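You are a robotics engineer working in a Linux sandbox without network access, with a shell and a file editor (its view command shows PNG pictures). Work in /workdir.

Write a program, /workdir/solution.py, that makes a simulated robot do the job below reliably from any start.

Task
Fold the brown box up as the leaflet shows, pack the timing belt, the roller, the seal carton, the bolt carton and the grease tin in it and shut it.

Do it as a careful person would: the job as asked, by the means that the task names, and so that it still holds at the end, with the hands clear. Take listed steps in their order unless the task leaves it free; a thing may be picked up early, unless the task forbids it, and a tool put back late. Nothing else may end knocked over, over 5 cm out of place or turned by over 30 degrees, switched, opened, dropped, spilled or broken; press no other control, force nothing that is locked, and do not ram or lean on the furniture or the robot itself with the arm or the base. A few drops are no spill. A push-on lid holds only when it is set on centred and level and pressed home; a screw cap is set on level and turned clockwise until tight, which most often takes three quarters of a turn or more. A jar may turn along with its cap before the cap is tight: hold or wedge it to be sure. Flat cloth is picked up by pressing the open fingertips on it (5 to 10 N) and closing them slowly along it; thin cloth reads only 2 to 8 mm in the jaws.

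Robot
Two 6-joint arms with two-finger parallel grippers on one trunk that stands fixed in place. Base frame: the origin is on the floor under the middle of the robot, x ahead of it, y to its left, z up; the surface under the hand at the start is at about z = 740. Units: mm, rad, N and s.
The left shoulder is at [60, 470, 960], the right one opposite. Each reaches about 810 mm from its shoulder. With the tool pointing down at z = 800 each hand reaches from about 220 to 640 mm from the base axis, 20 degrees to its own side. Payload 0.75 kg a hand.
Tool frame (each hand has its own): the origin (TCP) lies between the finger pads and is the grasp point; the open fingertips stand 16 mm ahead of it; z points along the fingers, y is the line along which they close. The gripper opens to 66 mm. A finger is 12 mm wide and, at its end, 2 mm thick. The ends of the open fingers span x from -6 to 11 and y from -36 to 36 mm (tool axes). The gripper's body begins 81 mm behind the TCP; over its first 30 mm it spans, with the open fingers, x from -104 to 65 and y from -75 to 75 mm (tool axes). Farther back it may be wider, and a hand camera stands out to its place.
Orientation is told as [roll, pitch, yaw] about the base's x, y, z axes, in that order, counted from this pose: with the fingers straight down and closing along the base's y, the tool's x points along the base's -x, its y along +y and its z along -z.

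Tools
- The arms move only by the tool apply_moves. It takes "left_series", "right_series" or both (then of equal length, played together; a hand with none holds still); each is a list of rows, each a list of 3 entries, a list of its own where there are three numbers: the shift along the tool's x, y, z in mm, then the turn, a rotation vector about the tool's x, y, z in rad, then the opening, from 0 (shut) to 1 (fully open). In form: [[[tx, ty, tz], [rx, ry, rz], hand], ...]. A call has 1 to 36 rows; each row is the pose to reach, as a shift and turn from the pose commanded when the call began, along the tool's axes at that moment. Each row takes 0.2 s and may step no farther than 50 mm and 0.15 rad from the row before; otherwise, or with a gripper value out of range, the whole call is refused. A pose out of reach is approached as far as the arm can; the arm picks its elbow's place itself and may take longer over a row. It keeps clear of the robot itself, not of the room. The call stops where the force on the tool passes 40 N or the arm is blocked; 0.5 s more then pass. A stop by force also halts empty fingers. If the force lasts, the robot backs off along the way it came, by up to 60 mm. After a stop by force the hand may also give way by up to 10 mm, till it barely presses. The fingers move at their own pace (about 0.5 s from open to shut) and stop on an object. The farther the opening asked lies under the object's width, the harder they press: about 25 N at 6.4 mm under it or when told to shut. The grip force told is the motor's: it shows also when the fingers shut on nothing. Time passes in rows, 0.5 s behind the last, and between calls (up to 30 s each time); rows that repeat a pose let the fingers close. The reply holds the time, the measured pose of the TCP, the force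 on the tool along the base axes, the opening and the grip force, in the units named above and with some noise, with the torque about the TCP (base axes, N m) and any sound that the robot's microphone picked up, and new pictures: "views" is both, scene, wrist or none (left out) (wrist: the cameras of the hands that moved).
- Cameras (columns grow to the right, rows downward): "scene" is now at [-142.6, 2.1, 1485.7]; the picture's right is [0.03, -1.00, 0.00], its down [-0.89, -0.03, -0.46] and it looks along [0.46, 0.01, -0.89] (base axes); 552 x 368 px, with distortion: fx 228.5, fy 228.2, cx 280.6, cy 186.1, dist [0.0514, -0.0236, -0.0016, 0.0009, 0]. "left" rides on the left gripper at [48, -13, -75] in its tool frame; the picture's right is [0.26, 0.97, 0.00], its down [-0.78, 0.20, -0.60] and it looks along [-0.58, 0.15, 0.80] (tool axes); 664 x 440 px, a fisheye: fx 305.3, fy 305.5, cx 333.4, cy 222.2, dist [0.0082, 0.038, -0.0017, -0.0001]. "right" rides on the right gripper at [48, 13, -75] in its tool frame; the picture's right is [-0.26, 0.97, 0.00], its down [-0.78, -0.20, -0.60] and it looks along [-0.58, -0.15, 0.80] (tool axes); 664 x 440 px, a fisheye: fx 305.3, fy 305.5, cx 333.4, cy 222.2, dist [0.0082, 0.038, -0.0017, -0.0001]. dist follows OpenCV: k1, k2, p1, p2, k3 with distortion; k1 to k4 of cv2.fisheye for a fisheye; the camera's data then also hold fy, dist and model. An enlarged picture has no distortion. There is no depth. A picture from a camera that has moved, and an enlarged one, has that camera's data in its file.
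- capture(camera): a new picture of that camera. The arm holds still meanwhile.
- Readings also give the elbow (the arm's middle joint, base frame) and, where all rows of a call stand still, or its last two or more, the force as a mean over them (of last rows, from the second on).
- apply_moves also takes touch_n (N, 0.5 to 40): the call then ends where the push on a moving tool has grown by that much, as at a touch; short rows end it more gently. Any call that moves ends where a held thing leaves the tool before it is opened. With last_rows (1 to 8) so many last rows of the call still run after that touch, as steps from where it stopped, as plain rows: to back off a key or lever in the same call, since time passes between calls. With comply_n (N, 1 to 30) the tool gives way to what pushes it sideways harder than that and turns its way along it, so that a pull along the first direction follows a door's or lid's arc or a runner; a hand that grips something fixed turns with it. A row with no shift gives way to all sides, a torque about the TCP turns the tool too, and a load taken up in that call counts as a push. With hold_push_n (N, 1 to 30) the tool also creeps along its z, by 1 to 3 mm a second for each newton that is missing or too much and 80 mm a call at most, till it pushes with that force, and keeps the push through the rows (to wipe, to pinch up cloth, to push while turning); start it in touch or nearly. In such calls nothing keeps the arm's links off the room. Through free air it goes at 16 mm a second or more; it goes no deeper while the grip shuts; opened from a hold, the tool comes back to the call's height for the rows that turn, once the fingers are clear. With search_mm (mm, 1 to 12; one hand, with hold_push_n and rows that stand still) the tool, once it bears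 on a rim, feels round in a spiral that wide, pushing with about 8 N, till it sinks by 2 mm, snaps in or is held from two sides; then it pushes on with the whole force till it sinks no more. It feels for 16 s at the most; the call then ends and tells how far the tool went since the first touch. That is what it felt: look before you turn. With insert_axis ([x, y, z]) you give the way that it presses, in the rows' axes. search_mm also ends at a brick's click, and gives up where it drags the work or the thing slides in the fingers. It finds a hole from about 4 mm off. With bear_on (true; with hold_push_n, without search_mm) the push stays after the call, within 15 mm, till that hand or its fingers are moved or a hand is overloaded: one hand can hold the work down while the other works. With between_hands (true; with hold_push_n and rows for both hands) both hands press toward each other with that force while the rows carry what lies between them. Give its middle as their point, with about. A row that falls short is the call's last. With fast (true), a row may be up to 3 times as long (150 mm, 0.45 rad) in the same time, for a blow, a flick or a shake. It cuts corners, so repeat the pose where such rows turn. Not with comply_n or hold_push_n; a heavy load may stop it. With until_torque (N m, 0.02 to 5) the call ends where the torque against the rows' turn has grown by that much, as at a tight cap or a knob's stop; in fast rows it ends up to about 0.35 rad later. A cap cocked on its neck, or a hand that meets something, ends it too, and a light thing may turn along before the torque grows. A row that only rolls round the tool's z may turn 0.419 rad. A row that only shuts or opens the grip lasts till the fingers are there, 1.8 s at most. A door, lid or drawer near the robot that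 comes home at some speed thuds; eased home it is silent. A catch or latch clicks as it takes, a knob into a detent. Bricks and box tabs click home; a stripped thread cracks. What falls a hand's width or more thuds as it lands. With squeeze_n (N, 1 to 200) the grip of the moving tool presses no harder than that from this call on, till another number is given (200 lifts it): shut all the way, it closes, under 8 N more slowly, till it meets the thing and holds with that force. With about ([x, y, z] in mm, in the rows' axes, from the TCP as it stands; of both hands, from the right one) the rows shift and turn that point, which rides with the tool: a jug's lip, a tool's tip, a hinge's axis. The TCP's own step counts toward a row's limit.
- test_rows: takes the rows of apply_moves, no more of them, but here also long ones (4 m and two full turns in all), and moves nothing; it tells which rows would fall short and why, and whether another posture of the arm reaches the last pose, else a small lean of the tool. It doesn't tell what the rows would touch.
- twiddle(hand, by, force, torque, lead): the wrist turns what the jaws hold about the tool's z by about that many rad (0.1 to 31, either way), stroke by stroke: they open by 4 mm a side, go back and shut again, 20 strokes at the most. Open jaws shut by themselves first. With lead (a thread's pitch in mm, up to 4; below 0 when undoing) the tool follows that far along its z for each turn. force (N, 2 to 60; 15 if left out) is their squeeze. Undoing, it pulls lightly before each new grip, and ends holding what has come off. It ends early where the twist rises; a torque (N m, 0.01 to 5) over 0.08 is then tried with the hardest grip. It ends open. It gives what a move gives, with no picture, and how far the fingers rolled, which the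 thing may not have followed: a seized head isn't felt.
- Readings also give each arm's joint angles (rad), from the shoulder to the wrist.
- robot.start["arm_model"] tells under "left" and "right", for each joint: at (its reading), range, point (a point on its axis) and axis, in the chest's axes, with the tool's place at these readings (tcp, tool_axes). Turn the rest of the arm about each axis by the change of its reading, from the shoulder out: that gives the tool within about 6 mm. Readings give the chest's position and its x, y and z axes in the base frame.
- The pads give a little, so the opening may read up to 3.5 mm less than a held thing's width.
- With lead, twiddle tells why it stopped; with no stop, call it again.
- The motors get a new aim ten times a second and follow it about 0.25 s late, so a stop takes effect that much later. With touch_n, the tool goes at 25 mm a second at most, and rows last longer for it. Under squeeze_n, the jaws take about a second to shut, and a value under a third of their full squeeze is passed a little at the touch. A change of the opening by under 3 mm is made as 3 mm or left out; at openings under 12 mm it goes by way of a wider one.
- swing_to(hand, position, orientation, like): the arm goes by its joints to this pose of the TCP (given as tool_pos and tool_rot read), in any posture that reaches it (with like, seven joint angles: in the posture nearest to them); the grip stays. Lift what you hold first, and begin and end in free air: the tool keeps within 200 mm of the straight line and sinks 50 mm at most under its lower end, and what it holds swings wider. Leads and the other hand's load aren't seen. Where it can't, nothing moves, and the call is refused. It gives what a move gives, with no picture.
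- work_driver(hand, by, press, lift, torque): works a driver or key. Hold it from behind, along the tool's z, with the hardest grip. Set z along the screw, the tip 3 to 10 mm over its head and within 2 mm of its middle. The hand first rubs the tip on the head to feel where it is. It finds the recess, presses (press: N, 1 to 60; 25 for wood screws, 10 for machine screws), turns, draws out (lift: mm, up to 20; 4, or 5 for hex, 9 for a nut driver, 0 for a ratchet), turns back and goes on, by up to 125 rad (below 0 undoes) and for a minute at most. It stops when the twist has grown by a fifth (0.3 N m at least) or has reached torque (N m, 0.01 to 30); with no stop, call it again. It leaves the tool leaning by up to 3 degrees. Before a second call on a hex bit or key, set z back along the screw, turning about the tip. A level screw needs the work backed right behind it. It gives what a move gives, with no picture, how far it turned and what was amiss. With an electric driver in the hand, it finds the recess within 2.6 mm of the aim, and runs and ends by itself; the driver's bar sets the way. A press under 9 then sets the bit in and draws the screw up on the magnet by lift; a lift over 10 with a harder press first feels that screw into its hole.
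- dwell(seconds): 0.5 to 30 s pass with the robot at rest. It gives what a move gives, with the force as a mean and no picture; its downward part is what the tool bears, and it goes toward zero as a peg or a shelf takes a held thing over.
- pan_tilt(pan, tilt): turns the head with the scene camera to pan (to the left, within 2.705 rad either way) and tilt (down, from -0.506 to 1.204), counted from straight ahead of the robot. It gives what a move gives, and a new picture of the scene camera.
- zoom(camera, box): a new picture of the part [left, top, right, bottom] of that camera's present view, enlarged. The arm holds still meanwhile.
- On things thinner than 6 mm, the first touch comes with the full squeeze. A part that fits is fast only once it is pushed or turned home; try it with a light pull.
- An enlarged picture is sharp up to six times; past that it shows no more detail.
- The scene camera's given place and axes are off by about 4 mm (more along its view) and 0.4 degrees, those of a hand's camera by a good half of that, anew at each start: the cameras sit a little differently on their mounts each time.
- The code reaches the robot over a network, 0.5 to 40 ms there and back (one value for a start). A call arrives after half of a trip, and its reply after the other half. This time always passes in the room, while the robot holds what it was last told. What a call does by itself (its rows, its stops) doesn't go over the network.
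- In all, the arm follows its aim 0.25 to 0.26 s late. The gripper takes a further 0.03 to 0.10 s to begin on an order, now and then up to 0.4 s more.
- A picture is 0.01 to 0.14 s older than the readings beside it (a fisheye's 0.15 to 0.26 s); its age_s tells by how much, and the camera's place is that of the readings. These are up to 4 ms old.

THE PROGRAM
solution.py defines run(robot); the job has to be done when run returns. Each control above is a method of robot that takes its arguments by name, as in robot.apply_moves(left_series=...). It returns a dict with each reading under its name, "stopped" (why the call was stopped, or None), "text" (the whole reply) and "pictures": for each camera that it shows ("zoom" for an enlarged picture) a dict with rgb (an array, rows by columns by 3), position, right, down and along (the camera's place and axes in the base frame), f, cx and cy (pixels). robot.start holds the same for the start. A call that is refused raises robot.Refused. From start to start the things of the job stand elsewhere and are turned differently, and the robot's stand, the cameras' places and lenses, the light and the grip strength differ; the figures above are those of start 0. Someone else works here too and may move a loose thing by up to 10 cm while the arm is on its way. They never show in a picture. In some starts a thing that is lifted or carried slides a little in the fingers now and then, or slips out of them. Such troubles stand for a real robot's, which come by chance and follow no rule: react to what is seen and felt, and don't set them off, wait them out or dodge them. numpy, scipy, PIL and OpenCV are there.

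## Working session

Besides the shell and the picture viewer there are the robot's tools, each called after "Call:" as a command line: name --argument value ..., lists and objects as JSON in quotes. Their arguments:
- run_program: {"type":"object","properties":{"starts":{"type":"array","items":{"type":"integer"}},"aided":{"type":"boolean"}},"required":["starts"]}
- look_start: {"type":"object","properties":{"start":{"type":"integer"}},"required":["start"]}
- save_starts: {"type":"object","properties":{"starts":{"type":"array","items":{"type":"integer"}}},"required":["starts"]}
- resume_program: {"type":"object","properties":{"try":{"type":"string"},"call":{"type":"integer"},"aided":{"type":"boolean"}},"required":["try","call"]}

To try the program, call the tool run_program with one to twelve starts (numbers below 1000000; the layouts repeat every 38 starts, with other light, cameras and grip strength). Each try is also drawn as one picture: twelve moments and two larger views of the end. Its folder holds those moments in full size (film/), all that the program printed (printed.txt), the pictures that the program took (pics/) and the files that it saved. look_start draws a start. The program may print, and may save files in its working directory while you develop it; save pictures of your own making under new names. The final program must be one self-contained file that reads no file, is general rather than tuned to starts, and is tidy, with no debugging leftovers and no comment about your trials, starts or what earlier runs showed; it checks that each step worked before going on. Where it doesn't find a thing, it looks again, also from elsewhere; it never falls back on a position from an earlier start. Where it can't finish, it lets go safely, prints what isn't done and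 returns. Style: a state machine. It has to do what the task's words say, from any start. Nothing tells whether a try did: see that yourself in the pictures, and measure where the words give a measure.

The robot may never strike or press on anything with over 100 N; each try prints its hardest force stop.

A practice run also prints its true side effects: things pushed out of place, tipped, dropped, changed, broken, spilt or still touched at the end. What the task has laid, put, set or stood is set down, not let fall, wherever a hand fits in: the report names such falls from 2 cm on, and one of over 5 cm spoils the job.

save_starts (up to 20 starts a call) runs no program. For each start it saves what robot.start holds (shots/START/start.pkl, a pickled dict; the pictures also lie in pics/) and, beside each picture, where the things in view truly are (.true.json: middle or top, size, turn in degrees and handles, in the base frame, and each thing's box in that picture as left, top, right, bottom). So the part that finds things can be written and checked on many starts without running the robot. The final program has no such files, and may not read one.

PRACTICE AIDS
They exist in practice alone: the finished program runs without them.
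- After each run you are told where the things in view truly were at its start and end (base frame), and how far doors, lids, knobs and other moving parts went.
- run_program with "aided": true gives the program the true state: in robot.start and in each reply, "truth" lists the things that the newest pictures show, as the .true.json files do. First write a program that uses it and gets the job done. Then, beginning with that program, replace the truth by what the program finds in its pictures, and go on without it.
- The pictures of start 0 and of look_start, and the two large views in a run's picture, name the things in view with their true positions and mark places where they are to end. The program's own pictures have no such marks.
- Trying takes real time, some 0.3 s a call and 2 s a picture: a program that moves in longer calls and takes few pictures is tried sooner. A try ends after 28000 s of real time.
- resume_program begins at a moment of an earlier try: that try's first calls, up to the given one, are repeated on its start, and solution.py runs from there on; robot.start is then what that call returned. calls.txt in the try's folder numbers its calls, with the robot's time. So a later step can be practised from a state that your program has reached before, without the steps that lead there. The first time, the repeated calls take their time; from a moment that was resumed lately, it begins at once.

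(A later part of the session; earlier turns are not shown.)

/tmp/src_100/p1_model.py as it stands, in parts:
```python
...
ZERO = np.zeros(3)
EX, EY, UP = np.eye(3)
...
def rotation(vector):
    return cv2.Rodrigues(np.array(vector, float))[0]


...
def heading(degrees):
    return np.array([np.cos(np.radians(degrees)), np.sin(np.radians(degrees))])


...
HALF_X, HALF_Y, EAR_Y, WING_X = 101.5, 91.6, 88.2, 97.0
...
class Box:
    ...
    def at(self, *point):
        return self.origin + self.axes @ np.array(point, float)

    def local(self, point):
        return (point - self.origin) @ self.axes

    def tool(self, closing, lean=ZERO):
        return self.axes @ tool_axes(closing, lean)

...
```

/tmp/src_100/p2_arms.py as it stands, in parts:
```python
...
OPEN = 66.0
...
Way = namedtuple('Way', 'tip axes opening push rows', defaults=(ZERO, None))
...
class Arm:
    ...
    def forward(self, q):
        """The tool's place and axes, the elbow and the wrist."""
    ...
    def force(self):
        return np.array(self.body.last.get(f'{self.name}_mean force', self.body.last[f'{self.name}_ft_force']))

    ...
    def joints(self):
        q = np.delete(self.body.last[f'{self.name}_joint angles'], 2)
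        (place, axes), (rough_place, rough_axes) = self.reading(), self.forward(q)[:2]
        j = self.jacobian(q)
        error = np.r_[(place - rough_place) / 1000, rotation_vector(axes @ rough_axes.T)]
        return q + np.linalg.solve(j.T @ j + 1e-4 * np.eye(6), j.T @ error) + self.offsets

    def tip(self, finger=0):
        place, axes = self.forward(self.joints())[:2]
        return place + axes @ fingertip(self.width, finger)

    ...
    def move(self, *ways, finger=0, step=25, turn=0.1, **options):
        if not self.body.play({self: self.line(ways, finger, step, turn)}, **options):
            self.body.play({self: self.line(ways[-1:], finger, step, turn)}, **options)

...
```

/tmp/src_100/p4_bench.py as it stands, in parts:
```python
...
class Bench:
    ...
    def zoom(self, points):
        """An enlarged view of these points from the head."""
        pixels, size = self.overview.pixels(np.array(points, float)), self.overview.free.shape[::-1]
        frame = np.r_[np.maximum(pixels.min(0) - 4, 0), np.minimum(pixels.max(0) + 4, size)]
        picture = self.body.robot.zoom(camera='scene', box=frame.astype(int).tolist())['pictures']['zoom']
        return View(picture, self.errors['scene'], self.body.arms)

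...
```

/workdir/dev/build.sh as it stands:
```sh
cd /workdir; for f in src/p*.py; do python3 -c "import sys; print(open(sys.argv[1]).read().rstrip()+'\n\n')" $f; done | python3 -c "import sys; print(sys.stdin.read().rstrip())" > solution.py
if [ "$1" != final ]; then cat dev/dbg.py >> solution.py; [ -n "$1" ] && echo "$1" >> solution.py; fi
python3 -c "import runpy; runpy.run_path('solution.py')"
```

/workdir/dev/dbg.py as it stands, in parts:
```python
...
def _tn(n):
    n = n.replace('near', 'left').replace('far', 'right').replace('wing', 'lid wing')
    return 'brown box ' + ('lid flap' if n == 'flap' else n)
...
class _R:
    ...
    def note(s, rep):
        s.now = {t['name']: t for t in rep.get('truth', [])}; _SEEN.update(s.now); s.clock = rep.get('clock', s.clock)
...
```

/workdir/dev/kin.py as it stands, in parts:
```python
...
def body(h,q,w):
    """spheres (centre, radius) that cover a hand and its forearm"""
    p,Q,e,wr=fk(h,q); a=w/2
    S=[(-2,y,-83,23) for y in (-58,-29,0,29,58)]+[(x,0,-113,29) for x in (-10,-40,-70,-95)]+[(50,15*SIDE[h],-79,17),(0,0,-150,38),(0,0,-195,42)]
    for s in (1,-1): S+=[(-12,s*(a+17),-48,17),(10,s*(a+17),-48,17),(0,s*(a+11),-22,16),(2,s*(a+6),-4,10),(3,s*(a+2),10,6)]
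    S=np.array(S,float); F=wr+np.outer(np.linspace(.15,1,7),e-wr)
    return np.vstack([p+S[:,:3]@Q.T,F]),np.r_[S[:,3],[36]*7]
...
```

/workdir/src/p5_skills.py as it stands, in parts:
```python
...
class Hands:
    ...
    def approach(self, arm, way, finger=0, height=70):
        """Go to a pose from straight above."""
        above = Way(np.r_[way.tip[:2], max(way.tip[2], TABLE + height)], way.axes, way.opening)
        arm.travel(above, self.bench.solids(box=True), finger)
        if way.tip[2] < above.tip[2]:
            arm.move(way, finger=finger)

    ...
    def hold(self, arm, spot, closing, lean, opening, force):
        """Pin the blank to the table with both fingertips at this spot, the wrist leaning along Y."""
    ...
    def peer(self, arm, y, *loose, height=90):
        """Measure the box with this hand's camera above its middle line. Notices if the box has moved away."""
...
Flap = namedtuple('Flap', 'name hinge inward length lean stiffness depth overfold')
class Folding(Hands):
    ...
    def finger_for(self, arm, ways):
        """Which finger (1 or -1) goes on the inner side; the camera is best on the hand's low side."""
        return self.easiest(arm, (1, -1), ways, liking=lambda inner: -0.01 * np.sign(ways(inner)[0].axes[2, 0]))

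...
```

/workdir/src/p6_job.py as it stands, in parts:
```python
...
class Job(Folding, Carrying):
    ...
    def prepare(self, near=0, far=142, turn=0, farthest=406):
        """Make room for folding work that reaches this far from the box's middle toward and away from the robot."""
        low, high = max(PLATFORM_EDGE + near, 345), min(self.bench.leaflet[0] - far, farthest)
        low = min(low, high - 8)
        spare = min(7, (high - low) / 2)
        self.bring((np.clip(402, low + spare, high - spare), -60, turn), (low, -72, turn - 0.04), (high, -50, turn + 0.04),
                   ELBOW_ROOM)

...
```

```bash
cd /workdir && cat runs/112_start14/printed.txt | cut -c1-220 | head -70
```

```text
restored /workdir/runs/104_start14/st_964.5_347.pkl 964.5
  look0[531] s q=0.99 at [411.1 -50.5   2.8] err [ 1.7 -2.5  1.3]
  drag[538] [399.5 -60.    0. ]
  look1[541] s q=0.99 at [404.7 -59.    0.6] err [-1.9 -4.6 -0.9]
  look2[549] l q=0.99 at [405.4 -57.8   0.6] err [-1.8 -4.6 -0.9] nw=1/0
    553 inner [-86.1 272.1   6.1] outer [-143.7  271.     0.6] tilt -5.5/-6.0 F [ 0.   1.  13.1] w 57.8 g 0 nw=0 l=0
    555 inner [-86.3 271.2   3.2] outer [-143.7  270.2    4.7] tilt 1.5/1.0 F [-3.6  3.6 11.1] w 57.4 g 0 nw=0 l=0
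    557 inner [-85.8 270.2   3.3] outer [-137.   269.     0.4] tilt -3.2/-3.9 F [-1.9  2.  11. ] w 51.3 g 2 nw=0 l=0
    559 inner [-87.3 270.2   2.9] outer [-135.5  269.1    0.5] tilt -2.9/-3.9 F [-13.4   2.7  18.3] w 48.3 g 12 nw=0 l=0
    561 inner [-87.4 269.6   2.9] outer [-135.2  268.7    5.3] tilt 2.8/1.7 F [-15.8   3.7  22.8] w 47.9 g 15 nw=7 l=0
    563 inner [-87.1 269.9   3. ] outer [-134.7  269.     8.2] tilt 6.3/5.7 F [-13.8   3.5  20.9] w 47.9 g 14 nw=12 l=0
    565 inner [-87.4 269.8   3.3] outer [-129.   268.9   10.7] tilt 10.0/9.7 F [-8.8 -1.4 14. ] w 42.2 g 0 nw=1 l=0
    567 inner [-87.3 269.9   3.3] outer [-127.   269.    13.2] tilt 13.9/13.8 F [-9.9  0.2 16.8] w 41.0 g 0 nw=1 l=0
    569 inner [-87.2 269.7   3.5] outer [-126.1  268.8   16.3] tilt 18.1/17.8 F [-10.6   0.8  14.3] w 41.0 g 0 nw=1 l=0
    571 inner [-87.1 269.7   3.5] outer [-125.4  268.8   19.3] tilt 22.4/21.9 F [-9.6 -1.  13.5] w 41.4 g 0 nw=1 l=0
    573 inner [-84.2 271.1   4.4] outer [-110.6  270.3   29. ] tilt 43.0/42.9 F [-8.6  0.4 13.1] w 36.1 g 0 nw=1 l=0
    575 inner [-80.6 270.7   4.2] outer [-128.6  269.3   48.6] tilt 42.8/42.9 F [ 4.6 -0.3  5.4] w 65.4 g 0 nw=1 l=0
    577 inner [-83.8 268.4  54.1] outer [-145.2  267.8   78.2] tilt 21.4/21.5 F [-0.7  0.2 -1.8] w 66.0 g 0 nw=1 l=0
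  look3[580] l q=0.99 at [405.6 -57.8   0.3] err [-1.6 -4.6 -0.8] nw=1/1
    584 inner [-85.2 271.2   6.2] outer [-142.7  270.     0.6] tilt -5.5/-6.0 F [-0.   1.3 11.2] w 57.8 g 0 nw=1 l=0
    586 inner [-85.5 270.9   3. ] outer [-143.3  269.7    4.5] tilt 1.5/1.0 F [-2.5  2.7  9. ] w 57.8 g 0 nw=1 l=0
    588 inner [-86.3 268.8   3.6] outer [-137.1  268.1    0.9] tilt -3.0/-3.6 F [-2.6  1.9  0.9] w 50.9 g 0 nw=1 l=0
    590 inner [-86.5 269.4   2.9] outer [-136.2  268.3    0.6] tilt -2.7/-3.6 F [-15.5   2.3  19.8] w 49.8 g 16 nw=1 l=0
    592 inner [-86.3 269.4   3.2] outer [-135.6  268.3    5.1] tilt 2.3/1.7 F [-14.7   2.   20.9] w 49.4 g 15 nw=7 l=0
    594 inner [-86.5 269.2   3.1] outer [-135.2  268.2    8.7] tilt 6.5/5.7 F [-14.2   3.1  22.5] w 49.0 g 14 nw=12 l=0
    596 inner [-86.2 269.4   3.5] outer [-128.4  268.5   11. ] tilt 10.1/9.7 F [-10.    0.2  16.5] w 42.9 g 0 nw=1 l=0
    598 inner [-86.3 269.4   3.4] outer [-123.5  268.6   12.9] tilt 14.3/13.8 F [-9.3 -1.1 12.4] w 38.4 g 0 nw=1 l=0
    600 inner [-86.3 269.4   3.5] outer [-122.7  268.5   15.5] tilt 18.2/17.8 F [-7.7 -0.5 12. ] w 38.4 g 0 nw=1 l=0
    602 inner [-85.5 269.4   3.9] outer [-121.1  268.7   18.3] tilt 22.0/21.9 F [-7.9  0.  10.7] w 38.4 g 0 nw=1 l=0
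    604 inner [-82.  270.3   4.2] outer [-109.9  269.7   30. ] tilt 42.7/42.9 F [-9.5 -0.3 12.7] w 38.0 g 0 nw=1 l=0
    606 inner [-80.1 270.6   4.3] outer [-128.1  269.3   48.7] tilt 42.7/42.9 F [ 5.4 -1.2  6. ] w 65.4 g 0 nw=1 l=0
    608 inner [-83.6 267.7  55.5] outer [-145.   266.7   79.7] tilt 21.5/21.5 F [ 0.1 -0.6 -2.7] w 66.0 g 0 nw=1 l=0
  look4[611] l q=0.99 at [405.6 -57.8   0.2] err [-1.6 -4.6 -1. ] nw=1/1
final iw=88 fs=90 fbe=88 fwg=87 ns=90 nbe=89
                                                                                                                                                                                                                            
```

```bash
cd /workdir && python3 dev/pinchstat.py '104_start*'; python3 dev/pinchstat.py '10[0-3]_start*' | head -80
```

```text
104_start1 106 side r x513 z 0.5 -0.6 Fz 17.0 8.0 3.0 | sq err [2.1, -1.1, 0.1] F [15, 3, 14] w 57.8 | end w 44.3 g 0 | fs=1/0 -> fs=4/3
104_start1 118 side r x513 z 0.4 -0.2 Fz 19.0 10.0 5.0 | sq err [2.6, -1.9, 0.3] F [16, 2, 14] w 56.2 | end w 45.4 g 6 | fs=4/3 -> fs=22/21
104_start1 130 side r x507 z 0.4 -0.4 Fz 17.0 10.0 6.0 | sq err [3.7, -1.3, 0.5] F [16, 1, 13] w 47.2 | end w 38.9 g 10 | fs=22/21 -> fs=38/36
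104_start1 182 side r x280 z 1.6 0.3 Fz 24.0 16.0 6.0 | sq err [0.4, -1.7, 0.2] F [-12, -4, 20] w 56.4 | end w 45.9 g 10 | ns=1/0 -> ns=24/24
104_start1 194 side r x282 z 1.6 0.5 Fz 23.0 14.0 12.0 | sq err [-0.4, -2.4, 0.0] F [-15, -5, 23] w 50.2 | end w 37.0 g 0 | ns=24/24 -> ns=47/48
104_start1 360 inner_wall r x383 z -0.8 -0.4 Fz 15.0 9.0 0.0 | sq err [-0.8, -1.7, -0.7] F [-1, -8, 19] w 58.3 | end w 54.8 g 9 | wt=1/-0 -> wt=10/10
104_start1 372 inner_wall r x385 z -0.8 -0.5 Fz 16.0 10.0 6.0 | sq err [-0.7, -2.4, -0.8] F [-5, -8, 19] w 54.3 | end w 51.0 g 6 | wt=10/10 -> wt=18/16
104_start12 105 side r x513 z 0.8 -0.1 Fz 15.0 7.0 6.0 | sq err [1.3, -1.0, 0.1] F [13, 2, 15] w 58.2 | end w 41.1 g 0 | fs=-0/0 -> fs=12/13
104_start12 117 side r x511 z 1.0 -0.0 Fz 17.0 9.0 8.0 | sq err [2.9, -1.2, 0.5] F [13, -1, 12] w 53.0 | end w 43.9 g 10 | fs=12/13 -> fs=29/30
104_start12 170 side r x275 z -3.6 0.2 Fz 7.0 16.0 0.0 | sq err [-0.7, -3.0, -0.0] F [-13, -4, 16] w 56.9 | end w 45.5 g 3 | ns=1/0 -> ns=24/24
104_start12 182 side r x277 z -3.4 0.0 Fz 6.0 17.0 12.0 | sq err [0.2, -1.4, -0.0] F [-14, -4, 20] w 42.9 | end w 31.7 g 0 | ns=24/24 -> ns=46/46
104_start12 338 inner_wall r x384 z -0.1 -0.4 Fz 20.0 12.0 2.0 | sq err [-0.9, -1.7, -0.6] F [-2, -8, 20] w 58.2 | end w 54.1 g 8 | wt=1/-0 ns=89/79 -> wt=10/10 ns=89/79
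104_start12 350 inner_wall r x385 z -0.0 -0.6 Fz 18.0 12.0 5.0 | sq err [0.1, -1.6, -0.7] F [-3, -8, 19] w 56.9 | end w 52.8 g 8 | wt=10/10 ns=89/79 -> wt=16/14 ns=90/79
104_start12 456 wing l x526 z -1.1 -1.7 Fz 12.0 6.0 6.0 | sq err [0.5, 0.4, -1.1] F [15, -2, 11] w 50.2 | end w 38.5 g 6 | fwg=1/0 -> fwg=23/21
104_start12 468 wing l x520 z -1.0 -1.5 Fz 13.0 7.0 4.0 | sq err [2.2, 1.8, -0.6] F [15, 0, 9] w 41.1 | end w 33.8 g 10 | fwg=23/21 -> fwg=30/32
104_start12 540 wing l x289 z -4.1 -0.7 Fz 3.0 12.0 3.0 | sq err [-3.7, 1.8, -1.0] F [-16, 2, 18] w 50.4 | end w 34.6 g 0 | nw=-0/0 -> nw=13/12
104_start12 552 wing l x291 z -3.9 -0.9 Fz 1.0 12.0 7.0 | sq err [-7.6, 2.2, -1.5] F [-22, 6, 25] w 49.9 | end w 35.9 g 12 | nw=13/12 -> nw=29/28
104_start12 607 flap l x404 z -1.8 -1.5 Fz 15.0 11.0 1.0 | sq err [-2.6, 0.8, -1.3] F [-2, 12, 13] w 50.2 | end w 40.0 g 10 | flap=-0/0 -> flap=27/23
104_start14 95 side r x514 z 1.7 1.0 Fz 17.0 10.0 5.0 | sq err [1.4, -1.4, 1.0] F [9, -1, 13] w 57.4 | end w 42.9 g 0 | fs=1/0 -> fs=13/12
104_start14 107 side r x512 z 1.6 1.1 Fz 18.0 9.0 7.0 | sq err [3.9, -0.9, 1.6] F [18, 4, 13] w 50.9 | end w 44.1 g 9 | fs=13/12 -> fs=28/27
104_start14 160 side r x278 z 2.1 0.9 Fz 24.0 18.0 9.0 | sq err [-1.0, -2.8, 0.8] F [-16, -3, 23] w 58.1 | end w 45.6 g 4 | ns=0/0 -> ns=22/22
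104_start14 172 side r x279 z 2.0 0.7 Fz 22.0 16.0 18.0 | sq err [-1.6, -2.7, 0.7] F [-18, -7, 25] w 52.4 | end w 37.2 g 0 | ns=22/22 -> ns=53/54
104_start14 348 inner_wall r x384 z -0.0 0.2 Fz 15.0 10.0 1.0 | sq err [-1.5, -2.4, -0.1] F [-2, -8, 20] w 56.6 | end w 53.2 g 6 | wt=1/-0 ns=87/78 -> wt=10/10 ns=86/78
104_start14 360 inner_wall r x385 z 0.6 -0.1 Fz 16.0 12.0 8.0 | sq err [-1.1, -3.5, 0.1] F [-2, -8, 20] w 54.3 | end w 51.3 g 7 | wt=10/10 ns=86/78 -> wt=14/14 ns=86/78
104_start14 476 wing l x529 z -0.8 -1.0 Fz 13.0 8.0 2.0 | sq err [0.8, 1.1, -0.8] F [15, -1, 12] w 50.2 | end w 39.9 g 0 | fwg=1/0 -> fwg=13/11
104_start14 497 wing l x524 z -0.5 -1.2 Fz 16.0 9.0 5.0 | sq err [2.7, 1.5, -0.5] F [11, 1, 14] w 46.0 | end w 35.7 g 14 | fwg=13/11 -> fwg=25/24
104_start14 553 wing l x287 z -1.2 -0.6 Fz 17.0 10.0 0.0 | sq err [-0.5, -3.3, -0.8] F [-13, 2, 18] w 50.5 | end w 37.6 g 0 | nw=1/0 -> nw=0/1
104_start14 565 wing l x288 z -1.0 -0.7 Fz 13.0 8.0 2.0 | sq err [-0.2, -2.5, -0.8] F [-15, 3, 20] w 49.0 | end w 34.6 g 0 | nw=0/1 -> nw=1/0
104_start14 577 wing l x289 z -1.2 -0.7 Fz 15.0 10.0 1.0 | sq err [1.2, -1.4, -0.8] F [-15, 4, 18] w 47.5 | end w 35.7 g 0 | nw=1/0 -> nw=0/0
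104_start14 589 wing l x294 z -1.0 -0.4 Fz 18.0 10.0 3.0 | sq err [2.7, -1.3, -0.9] F [-15, 2, 16] w 46.0 | end w 35.7 g 0 | nw=0/0 -> nw=-0/0
104_start14 601 wing l x301 z -1.1 -0.4 Fz 12.0 10.0 3.0 | sq err [1.7, -1.2, -0.6] F [-16, 4, 16] w 47.1 | end w 36.1 g 0 | nw=-0/0 -> nw=0/0
104_start14 613 wing l x307 z -1.0 -0.4 Fz 13.0 12.0 4.0 | sq err [2.2, -1.0, -0.7] F [-16, 2, 14] w 46.4 | end w 38.4 g 0 | nw=0/0 -> nw=1/1
104_start14 625 wing l x313 z -1.1 -0.6 Fz 20.0 14.0 6.0 | sq err [2.1, -1.8, -0.8] F [-18, 4, 18] w 49.8 | end w 35.0 g 0 | nw=1/1 -> nw=2/2
104_start14 691 wing l x294 z -0.9 -0.7 Fz 12.0 12.0 6.0 | sq err [-0.8, -2.7, -0.8] F [-14, 3, 21] w 50.2 | end w 36.9 g 0 | nw=3/2 -> nw=7/7
104_start14 703 wing l x294 z -1.2 -0.5 Fz 9.0 12.0 3.0 | sq err [-0.5, -3.8, -0.9] F [-16, 2, 20] w 49.8 | end w 37.2 g 11 | nw=7/7 -> nw=25/24
104_start14 758 flap l x409 z -0.5 -1.4 Fz 14.0 12.0 2.0 | sq err [0.4, 1.0, -1.2] F [-3, 13, 18] w 50.5 | end w 38.4 g 11 | flap=0/0 -> flap=26/22
104_start18 166 side r x496 z 1.4 0.2 Fz 19.0 10.0 10.0 | sq err [1.5, -1.2, 0.8] F [12, 1, 15] w 58.3 | end w 41.5 g 0 | fs=0/0 -> fs=17/18
104_start18 178 side r x494 z 1.5 0.2 Fz 17.0 9.0 8.0 | sq err [3.2, -1.2, 1.1] F [15, 3, 13] w 50.6 | end w 41.9 g 10 | fs=17/18 -> fs=32/32
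104_start18 230 side r x276 z 1.6 0.3 Fz 19.0 14.0 6.0 | sq err [-0.3, -1.1, 0.3] F [-14, -4, 24] w 58.4 | end w 50.1 g 9 | ns=1/0 -> ns=26/25
104_start18 521 inner_wall r x364 z 0.3 -0.2 Fz 10.0 7.0 0.0 | sq err [-5.9, -1.6, -0.2] F [-4, -6, 14] w 57.1 | end w 53.9 g 6 | wt=1/0 ns=86/76 -> wt=9/9 ns=86/76
104_start18 533 inner_wall r x366 z 0.3 -0.3 Fz 15.0 6.0 2.0 | sq err [-3.7, -3.5, -0.3] F [-3, -7, 17] w 55.6 | end w 52.6 g 7 | wt=9/9 ns=86/76 -> wt=16/14 ns=86/76
104_start18 652 wing l x476 z -2.7 -2.2 Fz 14.0 5.0 2.0 | sq err [-0.3, -0.5, -2.2] F [14, -2, 9] w 50.1 | end w 38.1 g 0 | fwg=-2/0 -> fwg=11/14
104_start18 664 wing l x471 z -2.7 -2.2 Fz 14.0 6.0 0.0 | sq err [0.7, -0.1, -2.1] F [15, -1, 11] w 43.5 | end w 35.6 g 11 | fwg=11/14 -> fwg=22/27
104_start18 676 wing l x463 z -2.5 -2.4 Fz 11.0 5.0 5.0 | sq err [-0.5, -0.5, -1.8] F [16, -1, 8] w 39.4 | end w 30.9 g 8 | fwg=22/27 -> fwg=35/42
104_start18 729 wing l x277 z -1.4 -1.8 Fz 18.0 11.0 2.0 | sq err [-1.3, 3.2, -2.2] F [-10, 2, 14] w 50.0 | end w 41.8 g 10 | nw=5/1 -> nw=27/24
104_start18 774 flap l x406 z -2.7 -2.9 Fz 13.0 10.0 -0.0 | sq err [-3.8, -0.7, -2.7] F [-4, 12, 14] w 49.4 | end w 40.9 g 11 | flap=-3/1 -> flap=27/24
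104_start2 122 side r x516 z 0.5 -0.4 Fz 18.0 9.0 7.0 | sq err [1.5, 0.7, -0.2] F [16, 4, 12] w 55.1 | end w 41.4 g 0 | fs=-0/0 -> fs=12/13
104_start2 134 side r x513 z 0.3 -0.6 Fz 17.0 9.0 6.0 | sq err [1.1, 1.1, -0.3] F [18, 3, 13] w 54.5 | end w 43.9 g 12 | fs=12/13 -> fs=26/27
104_start2 187 side r x277 z -3.6 0.1 Fz 14.0 20.0 2.0 | sq err [-1.5, -2.4, -0.2] F [-14, -5, 19] w 57.4 | end w 46.0 g 8 | ns=0/0 -> ns=24/24
104_start2 344 inner_wall r x386 z -0.4 -0.9 Fz 17.0 12.0 2.0 | sq err [-2.3, -1.4, -1.0] F [-5, -7, 20] w 55.7 | end w 53.2 g 8 | wt=1/0 -> wt=9/8
104_start2 356 inner_wall r x388 z -0.5 -0.8 Fz 17.0 12.0 2.0 | sq err [-1.7, -2.0, -1.0] F [-3, -9, 20] w 55.5 | end w 52.6 g 7 | wt=9/8 -> wt=15/13
104_start2 437 wing l x513 z -1.1 -1.6 Fz 13.0 7.0 3.0 | sq err [0.5, -0.7, -1.4] F [12, 0, 12] w 50.4 | end w 37.6 g 8 | fwg=1/0 -> fwg=21/20
104_start2 449 wing l x506 z -1.1 -1.6 Fz 15.0 6.0 5.0 | sq err [0.6, 1.7, -0.9] F [15, 3, 7] w 39.7 | end w 33.6 g 10 | fwg=21/20 -> fwg=35/31
104_start2 502 wing l x285 z -2.5 -0.9 Fz 1.0 6.0 0.0 | sq err [-2.3, 2.0, -1.0] F [-13, 4, 19] w 46.2 | end w 38.4 g 5 | nw=0/0 -> nw=22/22
104_start2 514 wing l x287 z -3.0 -1.0 Fz 2.0 12.0 10.0 | sq err [-3.7, 0.6, -0.9] F [-14, 2, 15] w 39.3 | end w 29.4 g 6 | nw=22/22 -> nw=47/47
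104_start2 558 flap l x408 z -1.5 -1.7 Fz 13.0 10.0 1.0 | sq err [-3.4, 1.1, -1.7] F [-2, 13, 16] w 50.7 | end w 40.3 g 12 | flap=-0/0 -> flap=25/23
104_start3 122 side r x513 z 1.8 0.5 Fz 17.0 9.0 7.0 | sq err [2.1, -0.0, 1.2] F [12, 0, 14] w 57.2 | end w 41.4 g 0 | fs=-0/0 -> fs=12/13
104_start3 134 side r x512 z 1.7 0.5 Fz 17.0 8.0 7.0 | sq err [2.5, 0.0, 1.4] F [15, 0, 14] w 55.6 | end w 43.4 g 10 | fs=12/13 -> fs=25/26
104_start3 187 side r x279 z -2.7 0.9 Fz 10.0 18.0 3.0 | sq err [-1.1, -2.2, 0.6] F [-13, -4, 21] w 55.0 | end w 46.3 g 7 | ns=-0/0 -> ns=23/24
104_start3 199 side r x283 z -2.7 0.7 Fz 10.0 18.0 16.0 | sq err [-3.2, -1.4, 0.5] F [-19, -7, 25] w 50.0 | end w 33.8 g 0 | ns=23/24 -> ns=54/55
104_start3 365 inner_wall r x381 z 0.6 -0.1 Fz 19.0 12.0 1.0 | sq err [-0.4, -1.8, -0.0] F [-2, -9, 20] w 58.7 | end w 55.4 g 8 | wt=-0/0 -> wt=10/9
104_start3 377 inner_wall r x382 z 0.7 -0.2 Fz 16.0 12.0 5.0 | sq err [-0.4, -2.1, -0.1] F [-3, -9, 20] w 57.0 | end w 53.3 g 9 | wt=10/9 -> wt=15/14
104_start3 459 wing l x517 z -1.1 -1.5 Fz 14.0 8.0 3.0 | sq err [1.3, -0.4, -1.2] F [12, -1, 12] w 50.6 | end w 35.4 g 0 | fwg=1/0 -> fwg=13/13
104_start3 471 wing l x514 z -1.0 -1.4 Fz 14.0 7.0 3.0 | sq err [1.1, -0.1, -1.3] F [16, 0, 11] w 48.8 | end w 36.0 g 11 | fwg=13/13 -> fwg=25/25
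104_start3 526 wing l x286 z -3.9 -0.8 Fz 2.0 14.0 5.0 | sq err [-6.4, 1.3, -1.1] F [-18, 3, 19] w 49.1 | end w 39.2 g 10 | nw=-1/1 -> nw=20/21
104_start3 538 short
104_start3 558 wing l x287 z -4.4 -1.1 Fz 9.0 20.0 15.0 | sq err [-9.8, 3.0, -1.7] F [-19, 7, 29] w 47.3 | end w 33.8 g 12 | nw=20/20 -> nw=32/32
104_start3 602 flap l x403 z -1.9 -1.7 Fz 18.0 21.0 7.0 | sq err [-6.0, 0.3, -1.5] F [-3, 13, 20] w 48.5 | end w 40.4 g 12 | flap=-2/0 -> flap=25/24
104_start4 123 side r x510 z 0.9 0.0 Fz 16.0 9.0 7.0 | sq err [1.7, 2.0, 0.4] F [12, 2, 12] w 58.4 | end w 41.6 g 0 | fs=-0/0 -> fs=11/12
104_start4 135 side r x508 z 1.0 -0.2 Fz 16.0 9.0 5.0 | sq err [1.8, 1.3, 0.3] F [16, 2, 12] w 56.3 | end w 43.8 g 8 | fs=11/12 -> fs=24/25
104_start4 147 side r x501 z 0.8 -0.2 Fz 17.0 8.0 5.0 | sq err [2.0, 0.7, 0.5] F [17, 3, 12] w 47.9 | end w 39.5 g 9 | fs=24/25 -> fs=37/39
104_start4 199 side r x273 z 1.7 0.5 Fz 21.0 15.0 4.0 | sq err [-0.8, -2.5, 0.1] F [-14, -6, 19] w 56.3 | end w 46.9 g 8 | ns=-57/0 -> ns=23/22
104_start4 211 side r x273 z 1.4 0.6 Fz 17.0 14.0 11.0 | sq err [-1.2, -2.3, 0.1] F [-16, -4, 22] w 50.8 | end w 35.7 g 1 | ns=23/22 -> ns=51/52
104_start4 377 inner_wall r x386 z 0.0 -0.6 Fz 17.0 12.0 4.0 | sq err [-1.8, -1.2, -0.7] F [-5, -10, 21] w 58.4 | end w 54.9 g 8 | wt=0/-0 -> wt=11/6
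104_start4 389 inner_wall r x388 z -0.0 -0.4 Fz 18.0 10.0 10.0 | sq err [-1.3, -2.7, -0.7] F [-4, -11, 24] w 56.3 | end w 50.4 g 8 | wt=11/6 -> wt=22/7 iw=0/18
104_start6 125 side r x517 z 2.5 1.1 Fz 18.0 11.0 9.0 | sq err [1.8, 0.2, 2.0] F [15, 2, 15] w 58.0 | end w 40.8 g 0 | fs=-0/0 -> fs=13/14
104_start6 137 side r x515 z 2.4 1.1 Fz 19.0 7.0 9.0 | sq err [2.4, 0.9, 2.0] F [19, 4, 12] w 54.4 | end w 43.2 g 11 | fs=13/14 -> fs=29/30
104_start6 207 side r x277 z -2.1 1.3 Fz 9.0 19.0 4.0 | sq err [-1.4, -2.1, 1.1] F [-12, -6, 21] w 54.4 | end w 46.4 g 8 | ns=0/0 -> ns=24/24
104_start6 219 side r x279 z -2.2 1.4 Fz 6.0 17.0 14.0 | sq err [-4.0, -1.6, 1.1] F [-19, -9, 25] w 48.8 | end w 36.8 g 8 | ns=24/24 -> ns=50/51
104_start6 375 inner_wall r x393 z 1.1 0.2 Fz 18.0 13.0 10.0 | sq err [-1.3, -1.0, 0.4] F [-2, -9, 20] w 58.0 | end w 54.8 g 8 | wt=-0/0 ns=92/85 -> wt=9/9 ns=92/85
104_start6 387 inner_wall r x395 z 0.7 -0.0 Fz 19.0 10.0 7.0 | sq err [-1.1, -5.0, 0.3] F [-5, -10, 24] w 56.4 | end w 51.6 g 8 | wt=9/9 ns=92/85 -> wt=16/15 ns=92/85
104_start6 492 wing l x521 z -1.8 -2.3 Fz 14.0 6.0 4.0 | sq err [0.4, 0.2, -1.8] F [16, -2, 10] w 50.4 | end w 36.4 g 0 | fwg=0/0 -> fwg=12/12
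104_start6 504 wing l x518 z -1.9 -2.3 Fz 10.0 7.0 1.0 | sq err [1.5, 1.2, -1.5] F [18, -1, 9] w 46.0 | end w 36.0 g 10 | fwg=12/12 -> fwg=24/26
104_start6 576 wing l x284 z -3.8 -1.1 Fz 1.0 12.0 3.0 | sq err [-7.1, 1.5, -1.1] F [-17, 5, 20] w 46.4 | end w 36.0 g 0 | nw=-0/1 -> nw=5/5
104_start6 588 wing l x286 z -3.3 -1.3 Fz 1.0 10.0 11.0 | sq err [-7.5, 2.1, -1.0] F [-20, 6, 28] w 45.2 | end w 37.2 g 10 | nw=5/5 -> nw=23/23
104_start6 600 short
104_start6 620 short
104_start6 651 short
104_start6 671 wing l x294 z -1.3 -1.3 Fz 21.0 14.0 14.0 | sq err [-2.1, 1.9, -1.5] F [-13, 3, 23] w 42.0 | end w 32.0 g 12 | nw=23/23 -> nw=34/34
104_start6 715 flap l x414 z -2.2 -2.3 Fz 21.0 15.0 5.0 | sq err [-3.7, 1.9, -2.0] F [-4, 14, 18] w 48.0 | end w 41.6 g 12 | flap=-2/0 -> flap=25/24
100_start0 133 side r x530 z 0.2 -0.6 Fz 16.0 9.0 3.0 | sq err [3.0, -0.7, 0.3] F [14, 2, 14] w 58.3 | end w 45.8 g 0 | fs=0/0 -> fs=9/10
100_start0 145 side r x528 z 0.2 -0.5 Fz 17.0 8.0 6.0 | sq err [3.7, 0.3, 0.4] F [17, 1, 10] w 55.4 | end w 44.7 g 10 | fs=9/10 -> fs=25/26
100_start0 201 side r x281 z 1.4 -0.4 Fz 22.0 13.0 3.0 | sq err [0.2, -1.4, -0.3] F [-11, -2, 19] w 56.0 | end w 46.4 g 5 | ns=0/0 -> ns=21/21
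100_start0 213 side r x282 z 1.5 -0.2 Fz 24.0 16.0 18.0 | sq err [0.0, -2.4, -0.2] F [-17, -3, 22] w 50.5 | end w 40.6 g 11 | ns=21/21 -> ns=39/39
100_start0 369 inner_wall r x399 z -0.9 -0.9 Fz 17.0 13.0 2.0 | sq err [-0.7, -1.4, -0.8] F [-3, -8, 19] w 56.8 | end w 51.0 g 6 | wt=1/0 -> wt=7/8
100_start0 381 inner_wall r x400 z -0.9 -0.9 Fz 16.0 12.0 4.0 | sq err [-1.2, -2.2, -1.0] F [-4, -9, 22] w 56.0 | end w 45.2 g 7 | wt=7/8 -> wt=10/10
100_start0 393 inner_wall r x401 z -0.8 -0.7 Fz 11.0 11.0 5.0 | sq err [-1.1, -1.8, -1.2] F [-2, -9, 19] w 54.2 | end w 42.9 g 0 | wt=10/10 -> wt=15/10
100_start0 512 wing l x523 z -1.8 -2.2 Fz 16.0 7.0 2.0 | sq err [0.1, 2.2, -1.5] F [17, -2, 11] w 51.0 | end w 38.0 g 5 | fwg=1/0 -> fwg=20/21
100_start0 524 wing l x516 z -1.7 -1.9 Fz 15.0 7.0 4.0 | sq err [0.9, 3.5, -1.4] F [19, 0, 10] w 40.9 | end w 34.2 g 10 | fwg=20/21 -> fwg=30/34
100_start0 582 wing l x289 z -1.4 -0.9 Fz 14.0 11.0 6.0 | sq err [-1.6, 4.7, -1.4] F [-13, 3, 19] w 45.5 | end w 37.4 g 0 | nw=0/1 -> nw=3/3
100_start0 594 wing l x290 z -1.3 -1.1 Fz 18.0 9.0 1.0 | sq err [-0.4, 4.3, -1.4] F [-13, 2, 18] w 49.3 | end w 37.4 g 3 | nw=3/3 -> nw=20/21
100_start0 606 wing l x293 z -1.6 -1.1 Fz 15.0 11.0 7.0 | sq err [-1.6, 2.3, -1.3] F [-15, 1, 20] w 42.6 | end w 33.3 g 8 | nw=20/21 -> nw=40/41
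100_start0 650 flap l x413 z -2.0 -1.9 Fz 12.0 10.0 3.0 | sq err [-4.6, 0.9, -1.7] F [-2, 12, 16] w 49.6 | end w 38.3 g 5 | flap=-1/1 -> flap=22/22
100_start0 663 flap l x413 z -2.0 -1.9 Fz 14.0 11.0 5.0 | sq err [-4.4, 2.8, -1.6] F [-3, 17, 20] w 42.3 | end w 31.3 g 4 | flap=22/22 -> flap=47/47
100_start19 203 side r x533 z 1.2 0.1 Fz 18.0 8.0 8.0 | sq err [-0.6, 1.7, 0.5] F [14, 1, 16] w 57.7 | end w 44.9 g 0 | fs=0/0 -> fs=18/18
100_start19 215 side r x531 z 1.6 -0.1 Fz 15.0 9.0 9.0 | sq err [1.8, -0.1, 1.0] F [12, 0, 13] w 49.5 | end w 41.3 g 10 | fs=18/18 -> fs=33/33
100_start19 257 side r x280 z 0.8 -0.2 Fz 21.0 16.0 7.0 | sq err [-1.7, -1.0, 0.1] F [-12, -4, 19] w 56.2 | end w 43.7 g 0 | ns=-0/0 -> ns=1/1
100_start19 269 side r x281 z 0.6 0.1 Fz 22.0 16.0 4.0 | sq err [-1.9, 0.1, 0.1] F [-15, -4, 21] w 56.9 | end w 45.6 g 4 | ns=1/1 -> ns=20/21
100_start19 281 side r x284 z 0.9 0.0 Fz 22.0 14.0 16.0 | sq err [-2.5, -2.2, -0.1] F [-17, -6, 24] w 49.9 | end w 37.1 g 0 | ns=20/21 -> ns=50/51
100_start19 437 inner_wall r x403 z 0.2 -0.5 Fz 16.0 8.0 5.0 | sq err [-2.3, -1.7, -0.5] F [-3, -9, 21] w 58.5 | end w 55.0 g 8 | wt=0/0 -> wt=12/10
100_start19 449 inner_wall r x404 z 0.3 -0.5 Fz 19.0 13.0 9.0 | sq err [-1.3, -2.7, -0.5] F [-6, -11, 23] w 56.2 | end w 51.9 g 6 | wt=12/10 -> wt=22/18
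100_start19 558 wing l x514 z -2.0 -2.2 Fz 13.0 7.0 2.0 | sq err [0.4, 1.3, -1.7] F [14, -2, 11] w 49.9 | end w 33.1 g 0 | fwg=-0/0 -> fwg=14/19
100_start19 570 wing l x508 z -1.9 -1.9 Fz 14.0 7.0 2.0 | sq err [1.1, 2.2, -1.6] F [17, -2, 11] w 42.5 | end w 34.3 g 10 | fwg=14/19 -> fwg=26/34
100_start19 629 wing l x284 z -1.0 -1.2 Fz 14.0 11.0 1.0 | sq err [-0.7, 3.2, -1.6] F [-14, 4, 22] w 50.3 | end w 38.2 g 8 | nw=1/0 -> nw=23/25
100_start19 641 wing l x288 z -1.1 -1.1 Fz 17.0 10.0 9.0 | sq err [-2.1, 2.2, -1.5] F [-16, 4, 22] w 43.3 | end w 26.9 g 1 | nw=23/25 -> nw=50/51
100_start19 685 flap l x404 z -2.2 -1.9 Fz 11.0 12.0 1.0 | sq err [-4.2, -0.0, -1.8] F [-4, 12, 17] w 50.7 | end w 41.7 g 9 | flap=-3/1 -> flap=20/24
100_start19 697 flap l x404 z -2.2 -1.9 Fz 15.0 10.0 5.0 | sq err [-2.1, 2.4, -1.7] F [-4, 14, 20] w 42.1 | end w 29.6 g 0 | flap=20/24 -> flap=46/47
100_start5 161 side r x487 z 2.0 1.0 Fz 20.0 9.0 7.0 | sq err [0.7, -1.6, 1.2] F [17, 2, 13] w 59.5 | end w 44.1 g 0 | fs=0/0 -> fs=5/5
100_start5 173 side r x487 z 1.8 0.5 Fz 19.0 11.0 8.0 | sq err [1.2, -1.9, 1.3] F [16, 2, 14] w 57.8 | end w 45.0 g 0 | fs=5/5 -> fs=18/18
100_start5 193 side r x479 z 2.3 0.7 Fz 16.0 6.0 6.0 | sq err [3.2, 2.6, 1.6] F [18, 2, 9] w 50.2 | end w 40.7 g 11 | fs=18/18 -> fs=27/30
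100_start5 291 side r x271 z 1.2 0.5 Fz 20.0 18.0 4.0 | sq err [-1.4, -2.7, 0.2] F [-15, -5, 23] w 56.0 | end w 46.4 g 8 | ns=1/0 -> ns=23/22
100_start5 303 side r x272 z 1.2 0.4 Fz 21.0 14.0 12.0 | sq err [-1.7, -2.8, 0.1] F [-16, -8, 26] w 50.4 | end w 39.7 g 10 | ns=23/22 -> ns=47/46
100_start5 567 inner_wall r x357 z 0.4 -0.3 Fz 21.0 13.0 2.0 | sq err [1.0, -2.3, -0.3] F [-3, -8, 21] w 57.0 | end w 54.1 g 7 | wt=1/-0 -> wt=11/10
100_start5 579 inner_wall r x358 z 0.3 -0.4 Fz 18.0 11.0 8.0 | sq err [-0.3, -2.6, -0.5] F [-4, -10, 22] w 56.6 | end w 52.8 g 8 | wt=11/10 -> wt=18/15
100_start5 715 wing l x477 z 0.8 0.8 Fz 14.0 9.0 4.0 | sq err [1.1, -2.0, 0.8] F [15, -2, 13] w 49.2 | end w 38.8 g 0 | fwg=1/0 -> fwg=12/12
100_start5 736 wing l x469 z 0.7 0.6 Fz 16.0 9.0 4.0 | sq err [4.0, -0.3, 0.6] F [16, -2, 12] w 42.9 | end w 35.3 g 10 | fwg=12/12 -> fwg=31/26
100_start5 823 wing l x286 z -0.1 0.3 Fz 14.0 12.0 2.0 | sq err [-2.9, 1.3, 0.1] F [-12, 4, 22] w 46.5 | end w 36.7 g 9 | nw=5/1 -> nw=25/21
100_start5 885 flap l x413 z 0.1 0.4 Fz 16.0 15.0 4.0 | sq err [-3.5, 0.5, -0.0] F [-3, 14, 20] w 48.5 | end w 38.8 g 10 | flap=2/1 -> flap=28/22
```

```bash
cd /workdir && sed -n 1,140p src/p1_model.py
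```

```text
"""Fold a die-cut box with two arms, pack five parts into it and shut it.

Lengths are in mm and forces in N; hinge angles and leans are in degrees, joint angles and yaws in rad.
The box frame has its origin on the table under the middle of the box floor, with Y toward the lid.
"Far" and "near" are the box's +X and -X sides.
"""
from collections import Counter, namedtuple
from functools import partial
from itertools import product

import cv2
import numpy as np
from scipy.ndimage import gaussian_filter1d

TABLE = 740.0
ZERO = np.zeros(3)
EX, EY, UP = np.eye(3)


class Trouble(Exception):
    """A step did not work; the state machine clears the hands and tries it again."""


# ------------------------------------------------------------------------------------------- geometry

def unit(v):
    return np.asarray(v, float) / np.linalg.norm(v)


def rotation(vector):
    return cv2.Rodrigues(np.array(vector, float))[0]


def rotation_vector(matrix):
    return cv2.Rodrigues(np.array(matrix, float))[0].ravel()


def roll(a):
    c, s = np.cos(a), np.sin(a)
    return np.array([[1, 0, 0], [0, c, -s], [0, s, c]])


def pitch(a):
    c, s = np.cos(a), np.sin(a)
    return np.array([[c, 0, s], [0, 1, 0], [-s, 0, c]])


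def yaw(a):
    c, s = np.cos(a), np.sin(a)
    return np.array([[c, -s, 0], [s, c, 0], [0, 0, 1]])


def heading(degrees):
    return np.array([np.cos(np.radians(degrees)), np.sin(np.radians(degrees))])


def tool_axes(closing, lean=ZERO):
    """Axes of a hand that points down and closes along `closing`, its wrist tilted by the vector `lean`."""
    y = unit(closing)
    return rotation(np.cross(UP, np.radians(lean))) @ np.column_stack([np.cross(y, -UP), y, -UP])


def grid(low, high, step):
    """Points on the table, x by y."""
    x, y = np.meshgrid(np.arange(low[0], high[0], step), np.arange(low[1], high[1], step), indexing='ij')
    return np.dstack([x, y, np.full(x.shape, TABLE)])


def hull(points):
    """The corners of the convex hull of plane points, counter-clockwise, as indices."""
    return cv2.convexHull(np.asarray(points, np.float32), returnPoints=False).ravel()


def outward(polygon):
    side = np.roll(polygon, -1, 0) - polygon
    return np.c_[side[:, 1], -side[:, 0]] / np.maximum(np.linalg.norm(side, axis=1), 1e-9)[:, None]


def outside(polygon, points):
    """How far points lie beyond the sides of a convex polygon (negative inside)."""
    normals = outward(polygon)
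    return (points @ normals.T - (normals * polygon).sum(1)).max(-1)


def gap(a, b):
    """The distance between two convex polygons (negative if they overlap)."""
    return max((q @ outward(p).T - (outward(p) * p).sum(1)).min(0).max() for p, q in ((a, b), (b, a)))


Solid = namedtuple('Solid', 'centre axes half')


def block(low, high, axes=np.eye(3), origin=ZERO):
    low, high = np.array(low, float), np.array(high, float)
    return Solid(origin + axes @ (low + high) / 2, axes, (high - low) / 2)


def estimate(residuals, spread, tolerance, start):
    """Parameters that bring the residuals toward zero, outliers aside; `spread` is how large each may be."""
    x = np.array(start, float)
    for _ in range(3):
        now = residuals(x)
        slope = np.column_stack([(residuals(x + step / 1000) - now) * 1000 for step in np.diag(spread)])
        weighted = slope.T * 0.2 / (tolerance ** 2 + now ** 2)
        x -= spread * np.linalg.solve(weighted @ slope + np.eye(len(x)), weighted @ now + x / spread)
    return x


def climb(score, start, steps):
    """The nearest peak of a score, by trial steps that are halved twice."""
    x, best = np.array(start, float), score(start)
    for size in (1, 0.5, 0.25):
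        for _ in range(12):
            trials = [x + sign * size * step for step in np.diag(steps) if step.any() for sign in (1, -1)]
            scores = [score(trial) for trial in trials]
            if max(scores) <= best:
                break
            x, best = trials[np.argmax(scores)], max(scores)
    return x


class Solids:
    """A set of oriented blocks that tells its distance from spheres."""

    def __init__(self, solids):
        self.centres, self.axes, self.halves = (np.array(v) for v in zip(*solids))

    def distance(self, spheres):
        beyond = np.abs((spheres[:, :3] - self.centres[:, None]) @ self.axes) - self.halves[:, None]
        distance = np.linalg.norm(np.maximum(beyond, 0), axis=2) + np.minimum(beyond.max(2), 0)
        return (distance - spheres[:, 3]).min()


def sphere_gap(a, b):
    return (np.linalg.norm(a[:, None, :3] - b[:, :3], axis=2) - a[:, 3:] - b[:, 3]).min()


# ------------------------------------------------------------------------------------------- the things

CARD = 3.0
```

```bash
cd /workdir && cat > dev/x6.py <<'EOF'
def pinch2(self, arm, flap, vigour, inset=10, squeeze=14, stop=22, stepd=2, lagf=0, drop=0):
    box = self.bench.box
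    anchor, press = box.at(*(flap.hinge + inset * flap.inward)) + 4 * UP, -10 * UP
    def edge(bend):
        c, s = heading(bend)
        return np.array([inset + flap.length * c + 1.5 * s, flap.length * s - 1.5 * c - 1.5])
    def way(inner, tilt, width, under=0):
        axes = rotation(np.cross(UP, box.axes @ flap.inward) * np.radians(tilt)) @ box.tool(inner * flap.inward, flap.lean)
        return Way(anchor - inner * axes[:, 1] * under / 2, axes, width - under, press)
    def middle(way, inner):
        return way._replace(tip=way.tip - inner * way.axes[:, 1] * way.opening / 2)
    def show():
        s = arm; f = inner; ax = s.forward(s.joints())[1]
        s.body.robot.note(s.body.robot.r.zoom(camera='scene', box=[150, 150, 250, 230])); _N[0] += 1
        a = s.body.robot.now[_tn(flap.name)]['now']
        print('   ', _N[0], 'in', box.local(s.tip(f)), 'out', box.local(s.tip(-f)), 'tilt %.1f lean %.1f' % (np.degrees(np.arcsin(-f*ax[2,1])), np.degrees(np.arcsin(ax[2,0]))), 'F', s.force.round(), 'w %.1f g %.0f' % (s.width, s.squeeze), 'a %.1f dz %.1f' % (a, box.local(s.tip(-f))[2] - edge(a)[1] - 3))
        return s.squeeze
    inner = self.finger_for(arm, lambda side: [middle(way(side, tilt, 55), side) for tilt in (-2, 20, 45)])
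    print('inner', inner)
    wide, heights = min(OPEN, inset + flap.length + 8), []
    self.approach(arm, Way(anchor + 12 * UP, way(inner, -6, wide).axes, wide), inner, height=60)
    for finger, probe in (-inner, way(inner, -6, wide)._replace(tip=anchor + 3.5 * UP)), (inner, way(inner, 1, wide)):
        arm.move(probe, probe._replace(rows=2), finger=inner, step=5)
        heights.append(arm.tip(finger)[2])
    level = np.degrees((heights[0] - heights[1]) / wide) - 1.0
    width = edge(0) @ heading(level)
    arm.move(way(inner, level, wide), way(inner, level, width + 1), finger=inner)
    press = -20 * UP + vigour * box.axes @ flap.inward
    arm.move(way(inner, level, width), way(inner, level, width - 3, 6), finger=inner, squeeze_n=squeeze)
    show()
    for bend in np.arange(stepd, stop, stepd):
        out, up = edge(bend)
        tilt = np.degrees(np.arctan2(up, out) + np.arcsin(1 / np.hypot(out, up))) - 1.5
        arm.move(way(inner, tilt, edge(bend) @ heading(tilt) - 3, 6), finger=inner)
        if show() < 3: break
    press = -12 * UP
    arm.move(way(inner, tilt, OPEN), finger=inner, squeeze_n=200)
    back = way(inner, tilt / 2, OPEN)
    arm.move(back, back._replace(push=ZERO), Way(anchor + 50 * UP, back.axes, OPEN), finger=inner)
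def EXP(job):
    job.prepare(208, 115)
    job.hold(job.right, (0, 164), EX, -36, 20, 24)
    for lean, kw in VAR:
        flap = Flap('near wing', np.array([-WING_X, 272, 0]), EX, 40, lean * EY, 0.28, 10, 155)
        print('VARIANT', lean, kw)
        if job.peer(job.left, 290, flap.name)[flap.name] > 5: break
        pinch2(job, job.left, flap, **kw)
EOF
sh dev/build.sh "exec(open('/workdir/dev/x6.py').read()); VAR=[(4,dict(vigour=10,stop=21)),(4,dict(vigour=5,squeeze=8,stop=21)),(10,dict(vigour=10,stop=21)),(-4,dict(vigour=10,stop=21))]"
```

```text
(no output)
```

Call:
resume_program --try "104_start14" --call 528 --aided true

```text
start 14: the program ran to its end; ended at 1112 s after 140 calls; force stops 0; side effects: kit box lid is still touched; picture: runs/113_start14/film.png
truly, at the start (base frame, mm): brown box middle [396.0, -116.0, 741.0], turned -1.0 degrees; timing belt middle [501.0, -496.0, 753.0], turned 5.0 degrees; brown box inside top [396.0, -114.0, 743.0], turned -1.0 degrees; roller middle [660.0, -323.0, 753.0], turned -17.0 degrees; seal carton middle [349.0, 329.0, 751.0], turned 73.0 degrees; bolt carton middle [726.0, 268.0, 752.0], turned 86.0 degrees; grease tin middle [540.0, 298.0, 752.0], turned -76.0 degrees; brown box wall top middle [392.0, -259.0, 741.0], turned to -0.0 degrees (shut 90.0, open 0.0); brown box front wall middle [393.0, -231.0, 741.0], turned to -0.0 degrees (shut 90.0, open 0.0); brown box inner wall middle [391.0, -286.0, 741.0], turned to 0.0 degrees (shut 90.0, open 0.0); brown box right front ear middle [518.0, -236.0, 741.0], turned to -0.0 degrees (shut 90.0, open 0.0); brown box left lid wing middle [286.0, 117.0, 741.0], turned to 0.0 degrees (shut 90.0, open 0.0); brown box right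 side middle [521.0, -119.0, 741.0], turned to 0.0 degrees (shut 90.0, open 0.0); brown box left front ear middle [267.0, -230.0, 741.0], turned to -0.0 degrees (shut 90.0, open 0.0); brown box lid middle [401.0, 110.0, 741.0], turned to 0.0 degrees (shut 90.0, open 0.0); brown box left back ear middle [273.0, 3.0, 741.0], turned to 0.0 degrees (shut 90.0, open 0.0)
truly, at the end (base frame, mm): brown box middle [407.0, -54.0, 742.0], turned 0.0 degrees; brown box inside top [407.0, -52.0, 743.0], turned 0.0 degrees; roller middle [660.0, -323.0, 753.0], turned -17.0 degrees; seal carton middle [376.0, 395.0, 751.0], turned 0.0 degrees; bolt carton middle [726.0, 268.0, 752.0], turned 86.0 degrees; grease tin middle [478.0, 395.0, 752.0], turned -76.0 degrees; brown box back wall middle [406.0, 62.0, 741.0], turned to -0.2 degrees (shut 90.0, open 0.0); brown box lid middle [405.0, 172.0, 741.0], turned to 0.2 degrees (shut 90.0, open 0.0); brown box left lid wing middle [290.0, 174.0, 744.0], turned to 6.6 degrees (shut 90.0, open 0.0); brown box left back ear middle [332.0, 34.0, 765.0], turned to 88.8 degrees (shut 90.0, open 0.0); brown box right back ear middle [481.0, 36.0, 765.0], turned to 87.9 degrees (shut 90.0, open 0.0); brown box right lid wing middle [503.0, 176.0, 760.0], turned to 86.7 degrees (shut 90.0, open 0.0); brown box lid flap middle [405.0, 278.0, 742.0], turned to 0.3 degrees (shut 90.0, open 0.0); brown box left side middle [306.0, -55.0, 766.0], turned to 90.4 degrees (shut 90.0, open 0.0); brown box right side middle [509.0, -53.0, 766.0], turned to 90.4 degrees (shut 90.0, open 0.0); brown box inner wall middle [408.0, -139.0, 766.0], turned to 87.5 degrees (shut 90.0, open 0.0)
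truly, parts that move: brown box wall top turns from 90 (shut) to 0 (open) degrees: -0 at the start, -0 to 91.8 on the way, 91.6 at the end; brown box front wall turns from 90 (shut) to 0 (open) degrees: -0 at the start, -0 to 89.4 on the way, 89.4 at the end; brown box inner wall turns from 90 (shut) to 0 (open) degrees: 0 at the start, 0 to 87.5 on the way, 87.5 at the end; brown box right front ear turns from 90 (shut) to 0 (open) degrees: -0 at the start, -0 to -0 on the way, -0 at the end; brown box left lid wing turns from 90 (shut) to 0 (open) degrees: 0 at the start, 0 to 24.4 on the way, 6.6 at the end; brown box right side turns from 90 (shut) to 0 (open) degrees: 0 at the start, 0 to 90.5 on the way, 90.4 at the end; brown box left front ear turns from 90 (shut) to 0 (open) degrees: -0 at the start, -0 to -0 on the way, -0 at the end; brown box lid turns from 90 (shut) to 0 (open) degrees: 0 at the start, 0 to 0.2 on the way, 0.2 at the end
```

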